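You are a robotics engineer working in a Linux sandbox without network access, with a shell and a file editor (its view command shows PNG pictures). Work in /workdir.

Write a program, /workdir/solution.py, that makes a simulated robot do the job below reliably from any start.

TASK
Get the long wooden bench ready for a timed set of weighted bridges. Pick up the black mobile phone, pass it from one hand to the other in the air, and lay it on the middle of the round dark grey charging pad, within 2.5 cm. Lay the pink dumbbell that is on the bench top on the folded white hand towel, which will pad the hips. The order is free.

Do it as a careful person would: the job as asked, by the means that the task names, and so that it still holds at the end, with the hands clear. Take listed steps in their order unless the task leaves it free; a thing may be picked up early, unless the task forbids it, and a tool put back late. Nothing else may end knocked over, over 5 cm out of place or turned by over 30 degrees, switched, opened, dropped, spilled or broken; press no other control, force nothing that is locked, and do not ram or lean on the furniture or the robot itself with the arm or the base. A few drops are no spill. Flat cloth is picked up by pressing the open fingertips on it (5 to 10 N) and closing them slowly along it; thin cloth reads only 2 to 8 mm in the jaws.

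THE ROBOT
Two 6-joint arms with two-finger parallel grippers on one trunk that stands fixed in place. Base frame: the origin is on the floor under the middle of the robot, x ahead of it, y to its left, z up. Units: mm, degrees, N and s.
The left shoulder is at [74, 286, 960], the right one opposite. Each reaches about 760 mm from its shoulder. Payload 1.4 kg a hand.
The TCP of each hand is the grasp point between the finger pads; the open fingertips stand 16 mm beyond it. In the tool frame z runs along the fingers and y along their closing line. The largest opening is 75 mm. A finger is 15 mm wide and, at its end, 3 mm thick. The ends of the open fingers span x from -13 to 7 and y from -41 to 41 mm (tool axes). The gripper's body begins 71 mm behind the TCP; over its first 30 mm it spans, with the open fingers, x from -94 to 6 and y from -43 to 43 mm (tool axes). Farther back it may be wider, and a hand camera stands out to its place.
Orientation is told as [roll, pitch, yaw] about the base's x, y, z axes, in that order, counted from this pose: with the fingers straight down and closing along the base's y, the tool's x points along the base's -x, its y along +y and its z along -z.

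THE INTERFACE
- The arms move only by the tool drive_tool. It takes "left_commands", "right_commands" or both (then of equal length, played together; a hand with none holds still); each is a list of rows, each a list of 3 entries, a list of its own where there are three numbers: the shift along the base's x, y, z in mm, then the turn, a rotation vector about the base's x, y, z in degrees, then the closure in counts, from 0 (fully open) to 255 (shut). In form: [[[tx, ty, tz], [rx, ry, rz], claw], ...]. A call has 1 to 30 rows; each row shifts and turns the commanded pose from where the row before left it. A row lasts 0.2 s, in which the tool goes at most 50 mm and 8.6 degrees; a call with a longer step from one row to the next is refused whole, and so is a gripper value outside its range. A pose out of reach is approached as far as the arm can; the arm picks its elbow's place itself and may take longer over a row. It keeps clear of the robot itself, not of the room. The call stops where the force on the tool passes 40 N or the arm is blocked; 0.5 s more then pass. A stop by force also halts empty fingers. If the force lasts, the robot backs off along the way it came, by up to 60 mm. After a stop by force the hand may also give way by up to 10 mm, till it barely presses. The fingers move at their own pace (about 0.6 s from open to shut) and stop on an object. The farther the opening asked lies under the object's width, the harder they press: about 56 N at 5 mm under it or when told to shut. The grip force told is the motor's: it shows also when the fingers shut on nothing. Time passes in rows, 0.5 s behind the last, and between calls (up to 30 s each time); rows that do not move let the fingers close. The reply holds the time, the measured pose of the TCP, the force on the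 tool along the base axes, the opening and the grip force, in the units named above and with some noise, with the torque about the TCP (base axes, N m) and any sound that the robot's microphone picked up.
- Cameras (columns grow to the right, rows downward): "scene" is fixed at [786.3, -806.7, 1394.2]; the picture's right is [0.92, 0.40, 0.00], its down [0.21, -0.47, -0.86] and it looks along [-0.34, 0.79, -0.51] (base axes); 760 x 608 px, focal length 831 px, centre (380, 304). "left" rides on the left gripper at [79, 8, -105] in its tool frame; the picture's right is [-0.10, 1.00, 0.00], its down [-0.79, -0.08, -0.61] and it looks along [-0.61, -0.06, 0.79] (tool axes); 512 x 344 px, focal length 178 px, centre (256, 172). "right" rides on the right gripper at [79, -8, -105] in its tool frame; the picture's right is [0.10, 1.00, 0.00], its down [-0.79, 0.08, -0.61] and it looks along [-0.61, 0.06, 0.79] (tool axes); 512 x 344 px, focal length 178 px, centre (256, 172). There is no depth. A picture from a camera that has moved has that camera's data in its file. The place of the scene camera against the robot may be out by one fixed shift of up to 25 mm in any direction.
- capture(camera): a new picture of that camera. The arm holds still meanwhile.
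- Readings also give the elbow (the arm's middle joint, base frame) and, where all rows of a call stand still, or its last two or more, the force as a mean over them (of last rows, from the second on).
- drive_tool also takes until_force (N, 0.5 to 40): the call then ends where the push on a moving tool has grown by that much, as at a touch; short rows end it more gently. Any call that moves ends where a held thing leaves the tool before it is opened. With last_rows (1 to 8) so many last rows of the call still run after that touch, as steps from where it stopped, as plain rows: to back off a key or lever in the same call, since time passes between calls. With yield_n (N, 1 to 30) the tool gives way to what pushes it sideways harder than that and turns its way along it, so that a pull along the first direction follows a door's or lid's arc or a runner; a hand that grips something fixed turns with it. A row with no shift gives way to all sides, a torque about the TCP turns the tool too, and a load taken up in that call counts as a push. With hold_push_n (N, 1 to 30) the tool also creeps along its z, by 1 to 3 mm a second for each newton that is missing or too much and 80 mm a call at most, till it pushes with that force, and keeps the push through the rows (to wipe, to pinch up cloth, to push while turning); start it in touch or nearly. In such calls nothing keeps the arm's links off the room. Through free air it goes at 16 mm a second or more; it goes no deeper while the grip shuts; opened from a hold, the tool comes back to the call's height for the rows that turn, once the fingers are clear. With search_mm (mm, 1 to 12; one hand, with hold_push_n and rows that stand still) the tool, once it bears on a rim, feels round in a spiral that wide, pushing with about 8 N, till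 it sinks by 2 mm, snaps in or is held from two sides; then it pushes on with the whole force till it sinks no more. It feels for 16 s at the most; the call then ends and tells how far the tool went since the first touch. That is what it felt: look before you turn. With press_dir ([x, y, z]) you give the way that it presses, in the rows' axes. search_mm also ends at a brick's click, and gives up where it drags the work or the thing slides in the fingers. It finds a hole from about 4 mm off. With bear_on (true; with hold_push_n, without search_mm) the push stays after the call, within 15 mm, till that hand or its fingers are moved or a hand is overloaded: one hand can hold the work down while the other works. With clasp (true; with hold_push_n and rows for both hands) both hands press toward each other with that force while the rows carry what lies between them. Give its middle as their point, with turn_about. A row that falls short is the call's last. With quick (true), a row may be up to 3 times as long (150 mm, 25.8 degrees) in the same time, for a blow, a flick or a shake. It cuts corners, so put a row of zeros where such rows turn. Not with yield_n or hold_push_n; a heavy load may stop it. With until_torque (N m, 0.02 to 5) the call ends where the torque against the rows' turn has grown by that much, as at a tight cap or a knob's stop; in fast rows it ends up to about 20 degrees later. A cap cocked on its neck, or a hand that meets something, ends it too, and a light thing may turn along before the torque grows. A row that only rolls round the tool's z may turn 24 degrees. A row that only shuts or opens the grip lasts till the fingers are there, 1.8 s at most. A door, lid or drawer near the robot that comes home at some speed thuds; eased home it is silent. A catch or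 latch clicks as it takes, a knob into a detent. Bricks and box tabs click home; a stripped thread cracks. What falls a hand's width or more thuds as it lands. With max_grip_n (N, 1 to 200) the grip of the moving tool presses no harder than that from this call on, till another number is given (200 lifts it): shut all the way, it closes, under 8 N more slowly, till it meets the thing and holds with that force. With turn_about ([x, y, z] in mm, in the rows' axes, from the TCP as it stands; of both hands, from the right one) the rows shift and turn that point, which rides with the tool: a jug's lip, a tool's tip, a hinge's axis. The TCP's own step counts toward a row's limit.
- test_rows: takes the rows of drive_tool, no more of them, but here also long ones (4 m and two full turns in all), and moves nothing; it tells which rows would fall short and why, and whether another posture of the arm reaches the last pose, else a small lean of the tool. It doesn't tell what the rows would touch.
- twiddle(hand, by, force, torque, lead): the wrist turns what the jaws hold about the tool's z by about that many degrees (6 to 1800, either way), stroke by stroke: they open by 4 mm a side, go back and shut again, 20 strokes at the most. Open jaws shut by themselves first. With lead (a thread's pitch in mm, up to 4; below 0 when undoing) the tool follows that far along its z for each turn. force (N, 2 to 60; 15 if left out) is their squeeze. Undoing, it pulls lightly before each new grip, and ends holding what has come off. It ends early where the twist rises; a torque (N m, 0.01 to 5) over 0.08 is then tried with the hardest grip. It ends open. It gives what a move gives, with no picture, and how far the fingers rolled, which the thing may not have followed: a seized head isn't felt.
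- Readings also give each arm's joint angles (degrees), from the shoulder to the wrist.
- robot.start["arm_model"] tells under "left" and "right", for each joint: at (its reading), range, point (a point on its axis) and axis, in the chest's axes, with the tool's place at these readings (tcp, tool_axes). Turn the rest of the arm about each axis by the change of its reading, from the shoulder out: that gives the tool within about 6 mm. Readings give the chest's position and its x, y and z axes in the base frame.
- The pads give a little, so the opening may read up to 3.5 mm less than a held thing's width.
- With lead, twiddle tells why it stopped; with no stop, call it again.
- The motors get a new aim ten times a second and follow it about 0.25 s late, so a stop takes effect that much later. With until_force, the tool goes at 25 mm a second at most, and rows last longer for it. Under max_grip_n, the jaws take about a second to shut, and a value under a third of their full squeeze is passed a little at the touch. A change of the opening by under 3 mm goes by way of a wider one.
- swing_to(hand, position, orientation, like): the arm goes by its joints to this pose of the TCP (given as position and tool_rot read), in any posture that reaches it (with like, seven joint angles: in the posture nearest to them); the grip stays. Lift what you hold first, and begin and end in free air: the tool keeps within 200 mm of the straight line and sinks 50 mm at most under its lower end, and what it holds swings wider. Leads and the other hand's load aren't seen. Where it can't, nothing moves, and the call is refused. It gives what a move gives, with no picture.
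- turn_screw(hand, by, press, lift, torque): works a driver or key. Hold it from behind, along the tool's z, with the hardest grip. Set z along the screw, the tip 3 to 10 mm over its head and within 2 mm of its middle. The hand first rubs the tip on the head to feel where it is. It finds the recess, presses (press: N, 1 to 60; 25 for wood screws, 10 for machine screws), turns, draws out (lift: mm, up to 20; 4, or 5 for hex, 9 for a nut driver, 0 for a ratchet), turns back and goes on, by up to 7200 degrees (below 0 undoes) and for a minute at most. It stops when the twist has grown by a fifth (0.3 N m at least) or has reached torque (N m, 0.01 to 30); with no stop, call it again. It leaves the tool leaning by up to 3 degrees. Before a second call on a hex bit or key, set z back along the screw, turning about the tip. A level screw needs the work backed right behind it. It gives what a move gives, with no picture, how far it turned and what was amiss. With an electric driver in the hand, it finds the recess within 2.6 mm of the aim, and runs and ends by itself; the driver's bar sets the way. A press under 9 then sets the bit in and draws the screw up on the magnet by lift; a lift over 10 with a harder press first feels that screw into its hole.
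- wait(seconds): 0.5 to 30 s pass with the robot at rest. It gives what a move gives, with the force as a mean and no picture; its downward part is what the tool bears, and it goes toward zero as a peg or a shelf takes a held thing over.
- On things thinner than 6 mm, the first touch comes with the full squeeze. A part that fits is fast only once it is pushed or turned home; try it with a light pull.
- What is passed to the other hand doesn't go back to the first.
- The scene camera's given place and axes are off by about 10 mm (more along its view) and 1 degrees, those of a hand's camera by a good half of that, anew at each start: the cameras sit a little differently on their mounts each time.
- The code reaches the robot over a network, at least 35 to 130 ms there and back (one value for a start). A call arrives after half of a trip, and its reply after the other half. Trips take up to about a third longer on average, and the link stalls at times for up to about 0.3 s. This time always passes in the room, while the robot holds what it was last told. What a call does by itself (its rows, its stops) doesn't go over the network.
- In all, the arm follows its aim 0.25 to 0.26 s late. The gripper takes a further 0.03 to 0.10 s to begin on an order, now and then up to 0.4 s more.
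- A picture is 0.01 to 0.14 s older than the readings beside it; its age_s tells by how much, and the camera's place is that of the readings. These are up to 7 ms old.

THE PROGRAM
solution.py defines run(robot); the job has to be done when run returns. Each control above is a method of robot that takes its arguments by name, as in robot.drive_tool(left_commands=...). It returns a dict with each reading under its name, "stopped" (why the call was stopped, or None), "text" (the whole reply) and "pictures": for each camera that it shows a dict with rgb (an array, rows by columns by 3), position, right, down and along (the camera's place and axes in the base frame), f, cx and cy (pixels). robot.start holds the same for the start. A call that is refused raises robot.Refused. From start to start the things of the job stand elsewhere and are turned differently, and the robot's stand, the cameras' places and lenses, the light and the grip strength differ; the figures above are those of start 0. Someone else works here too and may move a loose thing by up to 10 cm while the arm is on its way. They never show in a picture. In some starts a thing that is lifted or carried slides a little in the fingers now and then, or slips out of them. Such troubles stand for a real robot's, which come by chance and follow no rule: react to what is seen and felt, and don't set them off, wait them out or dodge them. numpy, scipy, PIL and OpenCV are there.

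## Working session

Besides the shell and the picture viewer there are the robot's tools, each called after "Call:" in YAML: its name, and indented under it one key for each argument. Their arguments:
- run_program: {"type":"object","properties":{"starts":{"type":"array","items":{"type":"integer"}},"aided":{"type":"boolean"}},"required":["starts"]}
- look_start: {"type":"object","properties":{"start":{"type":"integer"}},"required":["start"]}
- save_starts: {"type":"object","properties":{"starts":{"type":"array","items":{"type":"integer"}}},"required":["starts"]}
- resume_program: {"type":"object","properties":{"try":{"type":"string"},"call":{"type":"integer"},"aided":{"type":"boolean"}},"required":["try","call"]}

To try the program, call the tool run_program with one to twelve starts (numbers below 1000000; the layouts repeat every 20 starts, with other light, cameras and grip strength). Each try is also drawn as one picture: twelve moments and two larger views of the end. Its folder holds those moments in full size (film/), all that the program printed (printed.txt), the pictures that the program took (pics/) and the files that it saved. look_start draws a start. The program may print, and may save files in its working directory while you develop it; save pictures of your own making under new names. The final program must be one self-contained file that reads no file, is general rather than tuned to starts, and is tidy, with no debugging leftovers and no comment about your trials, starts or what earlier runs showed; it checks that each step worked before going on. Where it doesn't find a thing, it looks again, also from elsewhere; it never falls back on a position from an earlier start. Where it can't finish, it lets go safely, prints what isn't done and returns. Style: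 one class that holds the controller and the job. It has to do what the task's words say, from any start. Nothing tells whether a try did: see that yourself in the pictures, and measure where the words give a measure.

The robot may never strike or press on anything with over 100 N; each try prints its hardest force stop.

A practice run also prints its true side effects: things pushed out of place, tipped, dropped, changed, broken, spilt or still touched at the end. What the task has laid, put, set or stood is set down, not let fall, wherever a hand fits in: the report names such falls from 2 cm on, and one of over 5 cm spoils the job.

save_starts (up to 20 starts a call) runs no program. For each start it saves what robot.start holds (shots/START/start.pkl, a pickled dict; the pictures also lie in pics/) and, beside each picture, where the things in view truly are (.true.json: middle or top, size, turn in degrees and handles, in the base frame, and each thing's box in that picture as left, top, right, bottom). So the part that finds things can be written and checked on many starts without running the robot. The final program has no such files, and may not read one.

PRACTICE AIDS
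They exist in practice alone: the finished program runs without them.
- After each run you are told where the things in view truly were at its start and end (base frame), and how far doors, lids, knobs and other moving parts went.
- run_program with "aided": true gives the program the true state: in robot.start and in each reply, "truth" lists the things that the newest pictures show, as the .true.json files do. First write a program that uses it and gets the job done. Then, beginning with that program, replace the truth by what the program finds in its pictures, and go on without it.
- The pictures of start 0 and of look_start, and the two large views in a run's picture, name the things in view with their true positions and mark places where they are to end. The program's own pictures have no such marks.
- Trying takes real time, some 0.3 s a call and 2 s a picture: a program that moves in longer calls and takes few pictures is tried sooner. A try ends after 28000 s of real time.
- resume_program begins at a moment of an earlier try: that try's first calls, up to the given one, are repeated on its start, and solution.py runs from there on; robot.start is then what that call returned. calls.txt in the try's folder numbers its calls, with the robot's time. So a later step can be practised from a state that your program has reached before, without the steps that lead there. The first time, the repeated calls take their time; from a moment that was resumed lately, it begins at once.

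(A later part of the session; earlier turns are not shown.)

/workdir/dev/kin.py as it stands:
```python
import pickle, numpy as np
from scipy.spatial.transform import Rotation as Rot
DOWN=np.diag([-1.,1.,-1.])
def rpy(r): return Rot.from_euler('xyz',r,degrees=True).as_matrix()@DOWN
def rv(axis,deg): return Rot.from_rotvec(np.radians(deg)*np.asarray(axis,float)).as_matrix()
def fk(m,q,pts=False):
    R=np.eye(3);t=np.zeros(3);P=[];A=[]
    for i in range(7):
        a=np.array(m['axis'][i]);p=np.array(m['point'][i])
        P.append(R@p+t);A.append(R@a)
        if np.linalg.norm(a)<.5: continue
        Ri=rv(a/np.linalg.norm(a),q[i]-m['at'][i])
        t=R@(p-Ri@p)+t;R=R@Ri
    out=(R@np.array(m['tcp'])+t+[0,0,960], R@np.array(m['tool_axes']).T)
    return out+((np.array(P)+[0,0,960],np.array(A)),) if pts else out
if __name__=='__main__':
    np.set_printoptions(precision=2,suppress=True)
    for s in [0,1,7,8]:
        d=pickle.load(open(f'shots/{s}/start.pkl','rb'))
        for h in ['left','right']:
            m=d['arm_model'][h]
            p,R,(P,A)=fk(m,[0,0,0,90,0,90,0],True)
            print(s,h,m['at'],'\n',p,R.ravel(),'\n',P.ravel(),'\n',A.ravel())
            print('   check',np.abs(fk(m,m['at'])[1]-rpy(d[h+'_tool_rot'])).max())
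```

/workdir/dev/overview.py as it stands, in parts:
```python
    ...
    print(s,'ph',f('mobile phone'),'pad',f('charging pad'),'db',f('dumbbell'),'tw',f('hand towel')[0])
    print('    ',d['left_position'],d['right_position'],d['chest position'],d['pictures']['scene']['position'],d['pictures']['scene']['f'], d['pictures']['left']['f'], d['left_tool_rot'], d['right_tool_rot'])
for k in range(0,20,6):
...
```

View /workdir/out/t.jpg

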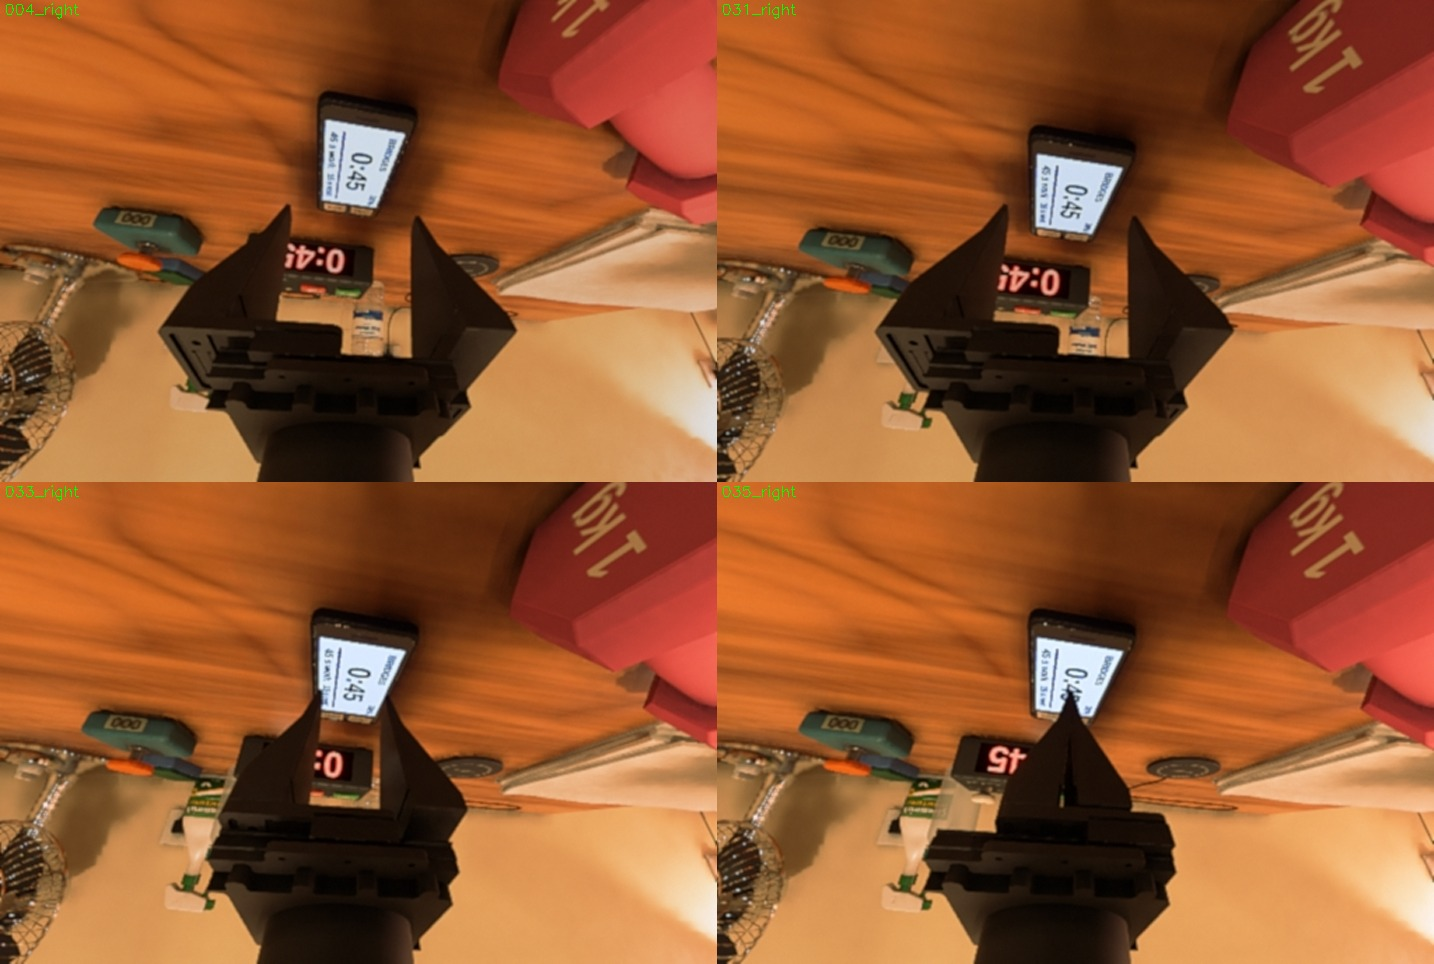

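```bash
cd /workdir; cat > dev/common.py <<'E'
import pickle, json, numpy as np, cv2
np.set_printoptions(precision=2,suppress=True,linewidth=200)
def start(s): return pickle.load(open(f'/workdir/shots/{s}/start.pkl','rb'))
def truth(s,cam='scene'):
    o={}
    for x in json.load(open(f'/workdir/shots/{s}/pics/000_{cam}.true.json'))['things']: o.setdefault(x['name'],x)
    return o
def loadpic(path):
    c=json.load(open(path[:-4]+'.json')); c={k:(np.array(v) if isinstance(v,list) else v) for k,v in c.items()}
    c['rgb']=cv2.imread(path)[:,:,::-1].copy(); return c
def proj(c,P):
    d=np.asarray(P,float)-c['position']; z=d@c['along']
    return np.stack([c['cx']+c['f']*(d@c['right'])/z,c['cy']+c['f']*(d@c['down'])/z],-1)
def ortho(c,centre,yaw,z,hw,hh,res):
    xs=(np.arange(int(2*hw*res))+.5)/res-hw; ys=hh-(np.arange(int(2*hh*res))+.5)/res
    X,Y=np.meshgrid(xs,ys);a=np.radians(yaw)
    P=np.stack([centre[0]+X*np.cos(a)-Y*np.sin(a),centre[1]+X*np.sin(a)+Y*np.cos(a),np.full_like(X,z)],-1)
    uv=(proj(c,P)-.5).astype(np.float32)
    return cv2.remap(c['rgb'],uv[...,0],uv[...,1],cv2.INTER_CUBIC)
E
cat > dev/tmpl.py <<'E'
from common import *
ims=[]
for s in range(20):
    c=start(s)['pictures']['scene'];t=truth(s)['mobile phone']
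    o=ortho(c,t['centre'],t['yaw'],790,130,100,4)
    m=((o[...,2].astype(int)>o[...,0]*.9)&(o[...,2]>120)).astype(np.uint8)
    m=cv2.morphologyEx(m,cv2.MORPH_CLOSE,np.ones((15,15)))
    cs,_=cv2.findContours(m,0,1);k=max(cs,key=cv2.contourArea);r=cv2.minAreaRect(k)
    b=cv2.boxPoints(r); ctr=b.mean(0); b=np.array([b[np.argmax((b-ctr)@d)] for d in ([-1,-1],[1,-1],[1,1],[-1,1])])
    print(s,np.array(sorted(r[1]))/4,(ctr/4-[130,100]),o[m>0].mean(0), np.percentile(o[m>0],75,axis=0))
    M=cv2.estimateAffinePartial2D(b,np.array([[-48,-27],[48,-27],[48,27],[-48,27]],np.float32)*6+[480,300],method=cv2.LMEDS)[0]
    M=cv2.getAffineTransform(b[:3],(np.array([[-48,-27],[48,-27],[48,27]],np.float32)*6+[480,300]).astype(np.float32))
    ims.append(cv2.warpAffine(o,M,(1000,600)))
ref=cv2.cvtColor(ims[1],cv2.COLOR_RGB2BGR)[...,0].astype(np.float32)
al=[]
mask=np.zeros((600,1000),np.uint8);mask[120:480,160:900]=255
for im in ims:
    W=np.eye(3,dtype=np.float32)
    _,W=cv2.findTransformECC(ref,im[...,2].astype(np.float32),W,cv2.MOTION_HOMOGRAPHY,(3,50,1e-5),mask,5)
    al.append(cv2.warpPerspective(im,W,(1000,600),flags=cv2.INTER_LINEAR|cv2.WARP_INVERSE_MAP))
av=np.mean(al,0); np.save('/workdir/out/phone_avg.npy',av)
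cv2.imwrite('/workdir/out/t.jpg',(255*(av[...,::-1]/255)**.7).astype(np.uint8))
E
cd dev; python3 tmpl.py
```

```text
0 [ 62.83 100.02] [-16.62 -23.84] [188.75 201.84 215.51] [217. 229. 241.]
1 [56.89 96.51] [-20.75 -34.91] [184.64 195.29 210.45] [212. 223. 236.]
2 [55.75 94.25] [12.38 -8.12] [165.43 189.81 216.3 ] [192. 217. 244.]
3 [ 59.9  110.18] [ -9.84 -23.99] [208.64 218.17 225.04] [243. 253. 255.]
4 [ 61.  110.5] [-12.   -16.75] [207.31 208.97 214.32] [235. 236. 237.]
5 [60.5  96.75] [ 6.88 13.75] [209.51 213.24 225.34] [239. 241. 252.]
6 [59.16 94.75] [  3.1  -27.02] [197.26 207.09 217.88] [238. 249. 255.]
7 [57.39 98.06] [  4.5  -19.65] [195.05 194.38 200.67] [227. 225. 229.]
8 [59.63 98.45] [-17.37 -33.26] [207.29 215.14 225.71] [235. 241. 248.]
9 [58.   94.75] [-11.12   3.25] [173.82 196.49 219.  ] [201. 225. 248.]
10 [55.18 95.49] [-19.46 -13.62] [186.69 204.06 216.56] [223. 244. 255.]
11 [55.25 95.  ] [-16.25   8.12] [212.87 215.3  220.09] [255. 255. 255.]
12 [58.75 95.25] [-23.12   2.88] [182.64 199.65 212.45] [224. 245. 255.]
13 [ 56.29 110.31] [-10.32  -7.25] [225.09 226.77 232.37] [255. 255. 255.]
14 [57.12 96.85] [-23.25  -5.96] [185.84 193.28 211.16] [214. 221. 238.]
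15 [61.43 96.35] [ 2.76 13.08] [190.85 200.11 211.61] [229. 239. 250.]
16 [62.58 98.51] [ 1.76 15.79] [163.8  196.63 224.5 ] [191. 226. 255.]
17 [56.25 95.5 ] [1.75 2.62] [211.2  210.45 214.25] [249. 246. 250.]
18 [60.   95.19] [9.41 0.05] [172.94 202.12 224.45] [201. 232. 255.]
19 [60.32 97.82] [-34.98 -17.77] [195.67 202.82 212.72] [235. 244. 252.]
```

View /workdir/out/t.jpg

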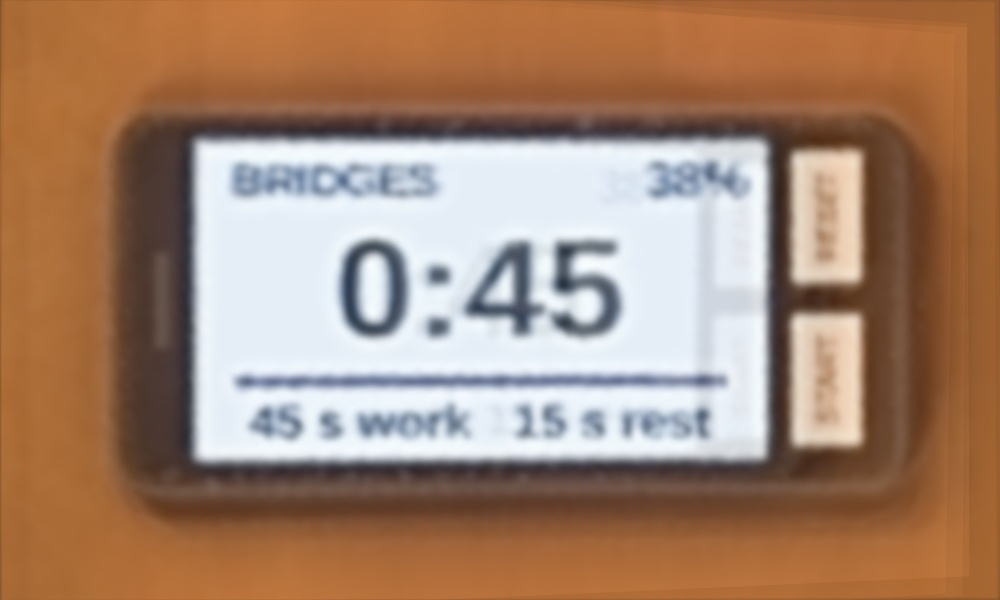

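```bash
cd /workdir/dev; cat > z.py <<'E'
from common import *
ims=[]
for s,c in [(7,'left'),(17,'left'),(8,'right')]:
    im=start(s)['pictures'][c]['rgb'][130:330,70:440,::-1]
    im=(255*(im/255.)**.6).astype(np.uint8)
    im=cv2.resize(im,None,fx=3,fy=3,interpolation=cv2.INTER_CUBIC)
    for u in range(80,440,20): cv2.putText(im,str(u),((u-70)*3-10,10),0,.35,(0,255,0),1); cv2.line(im,((u-70)*3,12),((u-70)*3,18),(0,255,0))
    for v in range(140,330,20): cv2.putText(im,str(v),(0,(v-130)*3+3),0,.35,(0,255,0),1)
    ims.append(im)
cv2.imwrite('../out/t.jpg',np.vstack(ims[:2]),[1,92])
E
python3 z.py
```

```text
(no output)
```

View /workdir/out/t.jpg

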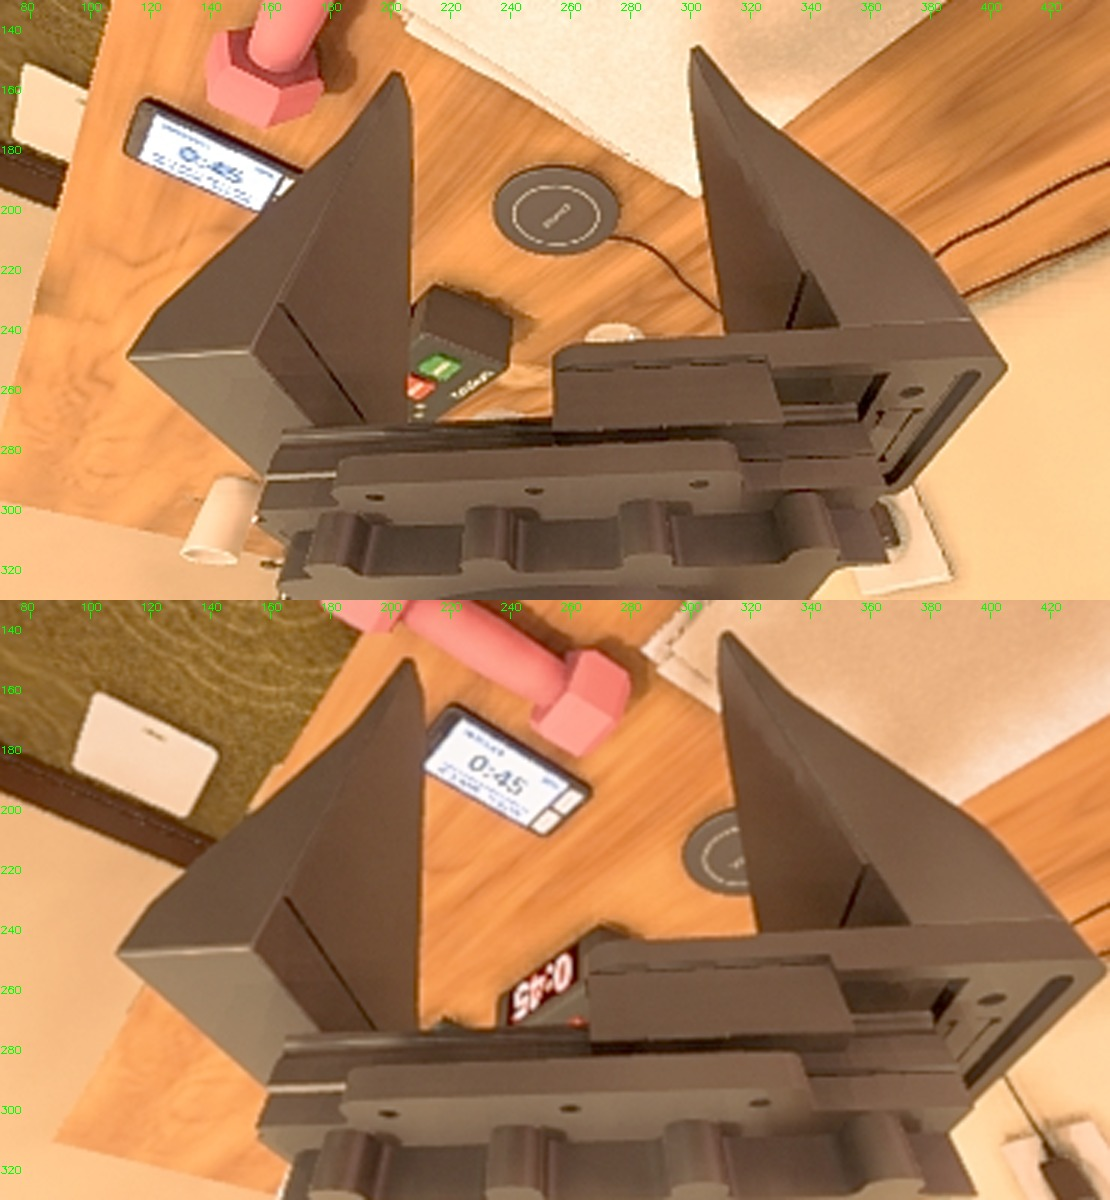

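Call:
save_starts:
  starts: [20,21,22,23,24,25,26,27,28,29,30,31,32,33,34,35,36,37,38,39]

```text
shots/20: start.pkl, pics/000_scene.true.json, pics/000_right.true.json, pics/000_left.true.json
shots/21: start.pkl, pics/000_scene.true.json, pics/000_right.true.json, pics/000_left.true.json
shots/22: start.pkl, pics/000_scene.true.json, pics/000_right.true.json, pics/000_left.true.json
shots/23: start.pkl, pics/000_scene.true.json, pics/000_right.true.json, pics/000_left.true.json
shots/24: start.pkl, pics/000_scene.true.json, pics/000_right.true.json, pics/000_left.true.json
shots/25: start.pkl, pics/000_scene.true.json, pics/000_right.true.json, pics/000_left.true.json
shots/26: start.pkl, pics/000_scene.true.json, pics/000_right.true.json, pics/000_left.true.json
shots/27: start.pkl, pics/000_scene.true.json, pics/000_right.true.json, pics/000_left.true.json
shots/28: start.pkl, pics/000_scene.true.json, pics/000_right.true.json, pics/000_left.true.json
shots/29: start.pkl, pics/000_scene.true.json, pics/000_right.true.json, pics/000_left.true.json
shots/30: start.pkl, pics/000_scene.true.json, pics/000_right.true.json, pics/000_left.true.json
shots/31: start.pkl, pics/000_scene.true.json, pics/000_right.true.json, pics/000_left.true.json
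shots/32: start.pkl, pics/000_scene.true.json, pics/000_right.true.json, pics/000_left.true.json
shots/33: start.pkl, pics/000_scene.true.json, pics/000_right.true.json, pics/000_left.true.json
shots/34: start.pkl, pics/000_scene.true.json, pics/000_right.true.json, pics/000_left.true.json
shots/35: start.pkl, pics/000_scene.true.json, pics/000_right.true.json, pics/000_left.true.json
shots/36: start.pkl, pics/000_scene.true.json, pics/000_right.true.json, pics/000_left.true.json
shots/37: start.pkl, pics/000_scene.true.json, pics/000_right.true.json, pics/000_left.true.json
shots/38: start.pkl, pics/000_scene.true.json, pics/000_right.true.json, pics/000_left.true.json
shots/39: start.pkl, pics/000_scene.true.json, pics/000_right.true.json, pics/000_left.true.json
```

```bash
cd /workdir/dev; cat > ba.py <<'E'
from common import *
from kin import rpy
from scipy.spatial.transform import Rotation as Rot
from scipy.optimize import least_squares
from scipy.ndimage import map_coordinates
from scipy.sparse import lil_matrix
import itertools
# nominal mounts
for h in ['left','right']:
    L=[]
    for s in range(40):
        d=start(s);c=d['pictures'][h];R=rpy(d[h+'_tool_rot']);p=np.array(d[h+'_position'])
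        L.append(np.r_[R.T@(c['position']-p),R.T@c['right'],R.T@c['down'],R.T@c['along'],c['f']])
    np.set_printoptions(precision=4); print(h,np.mean(L,0),np.std(L,0))
    if h=='left': m=np.mean(L,0)
np.set_printoptions(precision=2)
C0=m[:3];A0=m[3:12].reshape(3,3);u,_,vt=np.linalg.svd(A0);A0=u@vt;F=178.5
def pj(x,P):
    A=Rot.from_rotvec(np.radians(x[3:])).as_matrix()@A0
    q=(P-C0-x[:3]@A0)@A.T
    return np.stack([256+F*q[...,0]/q[...,2],172+F*q[...,1]/q[...,2]],-1)
def back(u,v,ax,val):
    d=A0.T@[(u-256)/F,(v-172)/F,1];return C0+d*(val-C0[ax])/d[ax]
imgs=[];names=[]
for s in range(40):
    d=start(s)
    for h in ['left','right']:
        im=d['pictures'][h]['rgb'][...,0].astype(np.float32)
        if h=='right': im=im[:,::-1]
        imgs.append(cv2.GaussianBlur(im,(0,0),.7));names.append((s,h))
# outline, clockwise in the picture; taken from start 7
V=np.array([back(158,290,0,-30),back(113,248,0,0),back(124,232,0,0),back(183,178,0,2),back(200,154.5,0,3),
   back(203.5,155,0,3),back(207,168,0,-10),back(207,200,0,-28),back(206,268,0,-75),
   back(311,238,0,-50),back(302.5,185,0,-22),back(299.5,157,0,-8),back(300,146,0,3),
   back(303.5,146,0,3),back(321,169,0,2),back(378,213,0,0),back(393,235,0,0),back(406,252,0,0),back(368,292,0,-30)])
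SEG=[(0,1),(1,2),(2,3),(3,4),(4,5),(5,6),(6,7),(7,8),(9,10),(10,11),(11,12),(12,13),(13,14),(14,15),(15,16),(16,17),(17,18)]
print(V)
def samples(V):
    I=[];T=[]
    uv=pj(np.zeros(6),V)
    for a,b in SEG:
        n=max(1,int(np.linalg.norm(uv[a]-uv[b])/4))
        for t in (np.arange(n)+.5)/n: I.append((a,b));T.append(t)
    return np.array(I),np.array(T)[:,None]
I,T=samples(V)
def pn(x,V):
    uv=pj(x,V[I[:,0]]*(1-T)+V[I[:,1]]*T);e=pj(x,V);d=e[I[:,1]]-e[I[:,0]];d/=np.linalg.norm(d,axis=1)[:,None]
    return uv,np.stack([d[:,1],-d[:,0]],1)
def samp(im,uv): return map_coordinates(im,[uv[...,1]-.5,uv[...,0]-.5],order=1,mode='nearest')
def score(im,x,V,w):
    uv,n=pn(x,V);return np.clip(np.log((samp(im,uv+w*n)+10)/(samp(im,uv-w*n)+10)),-.6,.6).mean()
def edges(im,uv,n,r):
    t=np.arange(-r-1,r+1.01,.25);pr=samp(im,uv[:,None]+t[:,None]*n[:,None]);g=pr[:,8:]-pr[:,:-8];k=np.clip(g.argmax(1),1,g.shape[1]-2);i=np.arange(len(k))
    a,b,c=g[i,k-1],g[i,k],g[i,k+1];o=t[4:-4][k]+.25*np.clip(.5*(a-c)/np.minimum(a-2*b+c,-1e-6),-1,1)
    return o,b
X=[]
for im in imgs:
    x=np.zeros(6)
    for step,rng,w in [(4,(3,3,5),4),(2,(1,1,2),2.5),(1,(1,1,2),2)]:
        x=max((x+np.r_[np.array(g)*step,0,0,0] for g in itertools.product(*[range(-k,k+1) for k in rng])),key=lambda y:score(im,y,V,w))
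    X.append(x)
X=np.array(X);V0=V.copy()
for it,r in enumerate([5,4,3,2,2]):
    obs=[]
    for im,x in zip(imgs,X):
        uv,n=pn(x,V);o,g=edges(im,uv,n,r);obs.append((uv+o[:,None]*n,n,np.clip((g-15)/30,0,1)))
    def res(z):
        v=z[:V.size].reshape(-1,3);xs=z[V.size:].reshape(-1,6);out=[]
        for x,(t,n,w) in zip(xs,obs):
            out.append(((pn(x,v)[0]-t)*n).sum(1)*w/.5);out.append(x/[6,6,8,1,1,1])
        out.append(((v-V0)/15).ravel());out.append((v[[5,6,7],1]+37.5)/.1);out.append((v[[10,11,12],1]-37.5)/.1)
        return np.concatenate(out)
    z=np.r_[V.ravel(),X.ravel()];N=len(I)+6;S=lil_matrix((len(res(z)),len(z)))
    for k in range(len(X)): S[k*N:(k+1)*N,:V.size]=1;S[k*N:(k+1)*N,V.size+6*k:V.size+6*k+6]=1
    S[len(X)*N:,:V.size]=1
    from scipy.optimize._numdiff import approx_derivative,group_columns
    grp=group_columns(S.tocsr())
    for _ in range(4):
        rr=res(z);J=approx_derivative(res,z,method='2-point',abs_step=1e-3,sparsity=(S.tocsr(),grp))
        w=np.ones(len(rr));ww=w[:len(X)*N].reshape(len(X),N);ww[:,:-6]=1/(1+rr[:len(X)*N].reshape(len(X),N)[:,:-6]**2)
        H=(J.T@J.multiply(w[:,None])).toarray();z=z-np.linalg.solve(H,J.T@(w*rr))
    V=z[:V.size].reshape(-1,3);X=z[V.size:].reshape(-1,6)
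    rr=res(z)[:len(X)*N].reshape(len(X),N)[:,:-6];print(it,np.median(np.abs(rr[rr!=0]))*.5,X.mean(0),X.std(0))
print(repr(V.round(1)));print(X[:12]);print(np.sort((np.abs(rr)<1).mean(1))[:10]);print(np.abs(X).max(0))
print(X[0::2].mean(0),X[1::2].mean(0),X[0::2].std(0),X[1::2].std(0))
pickle.dump((V,SEG,X,names,C0,A0),open('../out/ba.pkl','wb'))
E
time python3 ba.py
```

```text
left [  79.286     7.782  -103.7759   -0.0976    0.9952    0.0001   -0.7869   -0.0771   -0.6122   -0.6093   -0.0598    0.7907  178.5   ] [0.632  0.3028 0.4753 0.0011 0.0001 0.0011 0.0007 0.0012 0.0009 0.0009 0.001  0.0007 0.    ]
right [  79.1583   -7.8438 -105.1633    0.0975    0.9952    0.0001   -0.7869    0.0772   -0.6122   -0.6093    0.0596    0.7907  178.5   ] [0.429  0.4467 0.1774 0.0011 0.0001 0.001  0.0007 0.001  0.0009 0.0009 0.0011 0.0007 0.    ]
[[-30.   -58.97 -64.58]
 [  0.   -73.68 -55.27]
 [  0.   -73.49 -45.94]
 [  2.   -53.11  -3.9 ]
 [  3.   -47.66  25.61]
 [  3.   -44.3   24.3 ]
 [-10.   -44.58  23.36]
 [-28.   -44.67   1.78]
 [-75.   -50.55 -32.96]
 [-50.    38.12 -25.35]
 [-22.    36.15   5.42]
 [ -8.    36.91  25.88]
 [  3.    36.71  25.62]
 [  3.    39.46  25.14]
 [  2.    44.96  -5.76]
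 [  0.    63.56 -43.61]
 [  0.    63.57 -56.41]
 [  0.    64.13 -64.56]
 [-30.    54.5  -69.23]]
0 0.1309834990581007 [ 0.6  -0.09  0.41 -0.01 -0.04  0.01] [3.61 3.43 7.03 0.37 0.51 0.3 ]
1 0.1140095086351374 [ 0.63  0.09  0.57 -0.   -0.05  0.  ] [3.26 3.33 7.02 0.37 0.38 0.3 ]
2 0.09925307768555 [ 0.64 -0.05  0.4  -0.   -0.05  0.  ] [3.37 3.33 7.05 0.37 0.36 0.3 ]
3 0.10294356438973057 [ 0.58 -0.08  0.39 -0.   -0.05  0.01] [3.43 3.36 7.01 0.39 0.34 0.3 ]
4 0.10131043673343676 [ 0.69 -0.04  0.39 -0.   -0.05  0.  ] [3.38 3.35 7.02 0.37 0.35 0.3 ]
array([[-49.3, -62. , -61.5],
       [  6.6, -62. , -61.5],
       [  6.5, -62. , -53.4],
       [  6.3, -44.6, -11.2],
       [  5.6, -40.5,  15.6],
       [  7.9, -37.5,  15.2],
       [ -4.5, -37.5,  16.5],
       [-16.8, -37.5,   3.1],
       [-60.5, -40.8, -42.3],
       [-42.8,  39.6, -27.4],
       [-15.9,  37.5,   0.3],
       [ -3.5,  37.5,  14. ],
       [  7.3,  37.5,  14. ],
       [  6.8,  40.2,  14.8],
       [  6.3,  45.2, -11.2],
       [  5.9,  60.5, -46.8],
       [  5.2,  61.9, -50.9],
       [  3.7,  63.1, -68.4],
       [-27.8,  59.7, -70.2]])
[[  0.38  -1.31   0.9   -0.58  -0.01  -0.3 ]
 [ -3.13   3.57 -10.79  -0.12  -0.01  -0.29]
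 [ -2.95  -2.17  10.83  -0.78  -0.18  -0.14]
 [ -4.12  -4.19  -1.19  -0.07   0.48   0.45]
 [  2.    -1.95   3.62  -0.3    0.28  -0.22]
 [ -1.86  -4.46   0.48  -0.74  -0.15  -0.11]
 [ -2.68  -6.72   0.72   0.34  -0.17  -0.47]
 [  7.34  -4.92  -5.98   0.38  -0.25   0.23]
 [ -4.99   0.8    0.37  -0.3    0.12  -0.34]
 [ -0.46   3.23  -9.26   0.47   0.21   0.25]
 [  5.91  -1.45  11.28   0.6   -0.17   0.03]
 [ -2.29  -0.14   5.91  -0.08  -0.22   0.08]]
[0.87 0.88 0.88 0.88 0.88 0.88 0.89 0.89 0.89 0.89]
[ 8.03  9.9  17.19  0.83  0.99  0.78]
[ 1.03  0.34  0.32 -0.01  0.05 -0.05] [ 0.35 -0.42  0.47 -0.   -0.15  0.06] [3.24 3.01 6.93 0.36 0.31 0.27] [3.49 3.62 7.11 0.38 0.35 0.32]
real	0m49.620s
user	0m48.459s
sys	0m0.796s
```

```bash
cd /workdir/dev; cat > z.py <<'E'
from common import *
rows=[]
for s,c in [(0,'scene'),(13,'scene'),(16,'scene'),(17,'scene'),(8,'left')]:
    rgb=start(s)['pictures'][c]['rgb']
    im=cv2.GaussianBlur(rgb.astype(np.float32),(0,0),.8);L=np.log(im+12)
    pink=(L[...,0]-L[...,1])-(L[...,1]-L[...,2])
    white=L[...,2]-L[...,0]
    f=lambda a,lo,hi: cv2.applyColorMap(np.clip((a-lo)/(hi-lo)*255,0,255).astype(np.uint8),cv2.COLORMAP_TURBO)
    rows.append(np.hstack([cv2.resize(x,(400,300),interpolation=cv2.INTER_AREA) for x in (rgb[...,::-1],f(pink,-.5,1),f(white,-1.6,.3))]))
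cv2.imwrite('../out/t.jpg',np.vstack(rows),[1,85])
for s in range(40):
    c=start(s)['pictures']['scene'];t=truth(s)
    im=cv2.GaussianBlur(c['rgb'].astype(np.float32),(0,0),.8);L=np.log(im+12);pink=L[...,0]-2*L[...,1]+L[...,2];white=L[...,2]-L[...,0]
    def box(n): b=t[n]['box'];return np.s_[max(b[1],0):b[3],max(b[0],0):b[2]]
    print(s,np.percentile(pink[box('dumbbell')],[20,85]),np.percentile(white[box('mobile phone')],[10,90]),np.percentile(white[box('hand towel')],[10,55,90]),np.percentile(im[box('charging pad')][...,0],[40,92]).round(),end='\n' if s%2 else ' | ')
E
python3 z.py
```

```text
Traceback (most recent call last):
  File "/workdir/dev/z.py", line 15, in <module>
    print(s,np.percentile(pink[box('dumbbell')],[20,85]),np.percentile(white[box('mobile phone')],[10,90]),np.percentile(white[box('hand towel')],[10,55,90]),np.percentile(im[box('charging pad')][...,0],[40,92]).round(),end='\n' if s%2 else ' | ')
                                                                                                                                                                               ~~~^^^^^^^^^^^^^^^^
  File "/workdir/dev/z.py", line 14, in box
    def box(n): b=t[n]['box'];return np.s_[max(b[1],0):b[3],max(b[0],0):b[2]]
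                  ~~~~^^^^^^^
KeyError: 'box'
```

View /workdir/out/t.jpg

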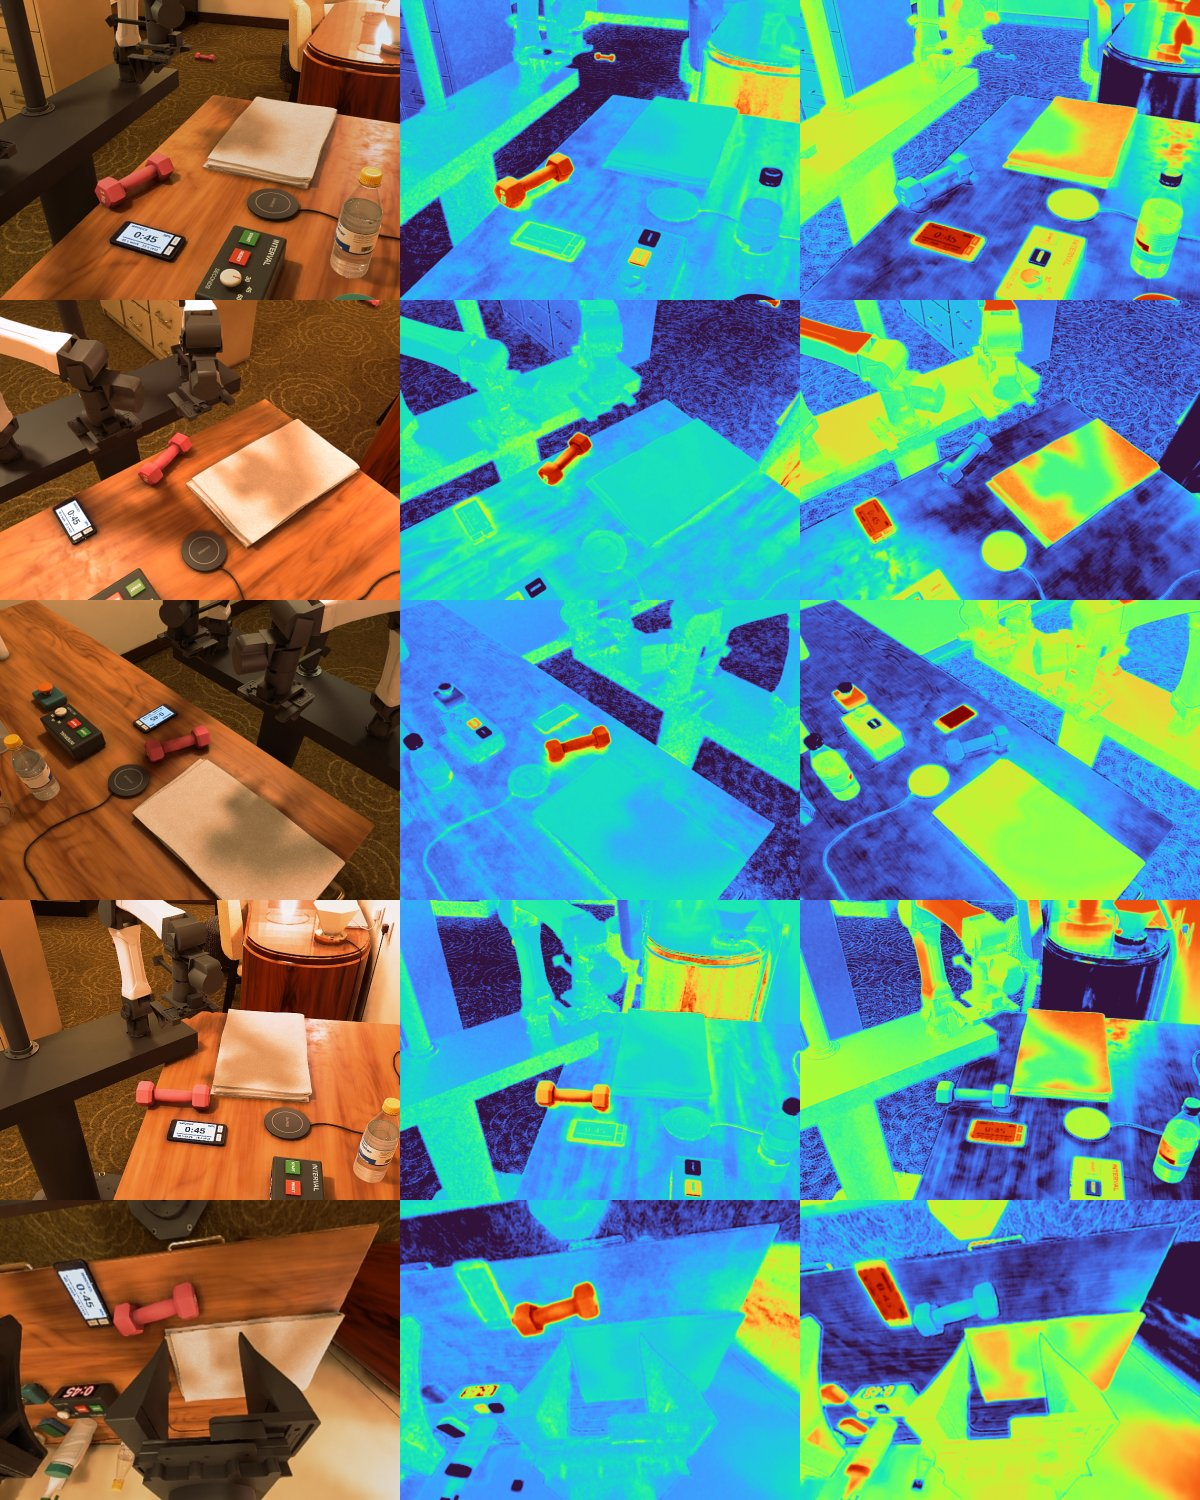

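```bash
cd /workdir/dev; cat > z.py <<'E'
from common import *
ims=[]
for s,n,z in [(1,'dumbbell',810),(17,'dumbbell',810),(18,'dumbbell',810),(13,'charging pad',790)]:
    c=start(s)['pictures']['scene'];t=truth(s)[n]
    o=ortho(c,t.get('centre') or t['top'],t['yaw'],z,125,75,3)[...,::-1].copy()
    o=(255*(o/255.)**.7).astype(np.uint8)
    for k in range(0,750,30): cv2.line(o,(k,0),(k,8 if k%150 else 16),(0,255,0)); cv2.line(o,(0,k),(8,k),(0,255,0))
    ims.append(o)
cv2.imwrite('../out/t.jpg',np.vstack([np.hstack(ims[:2]),np.hstack(ims[2:])]),[1,85])
E
python3 z.py
```

```text
(no output)
```

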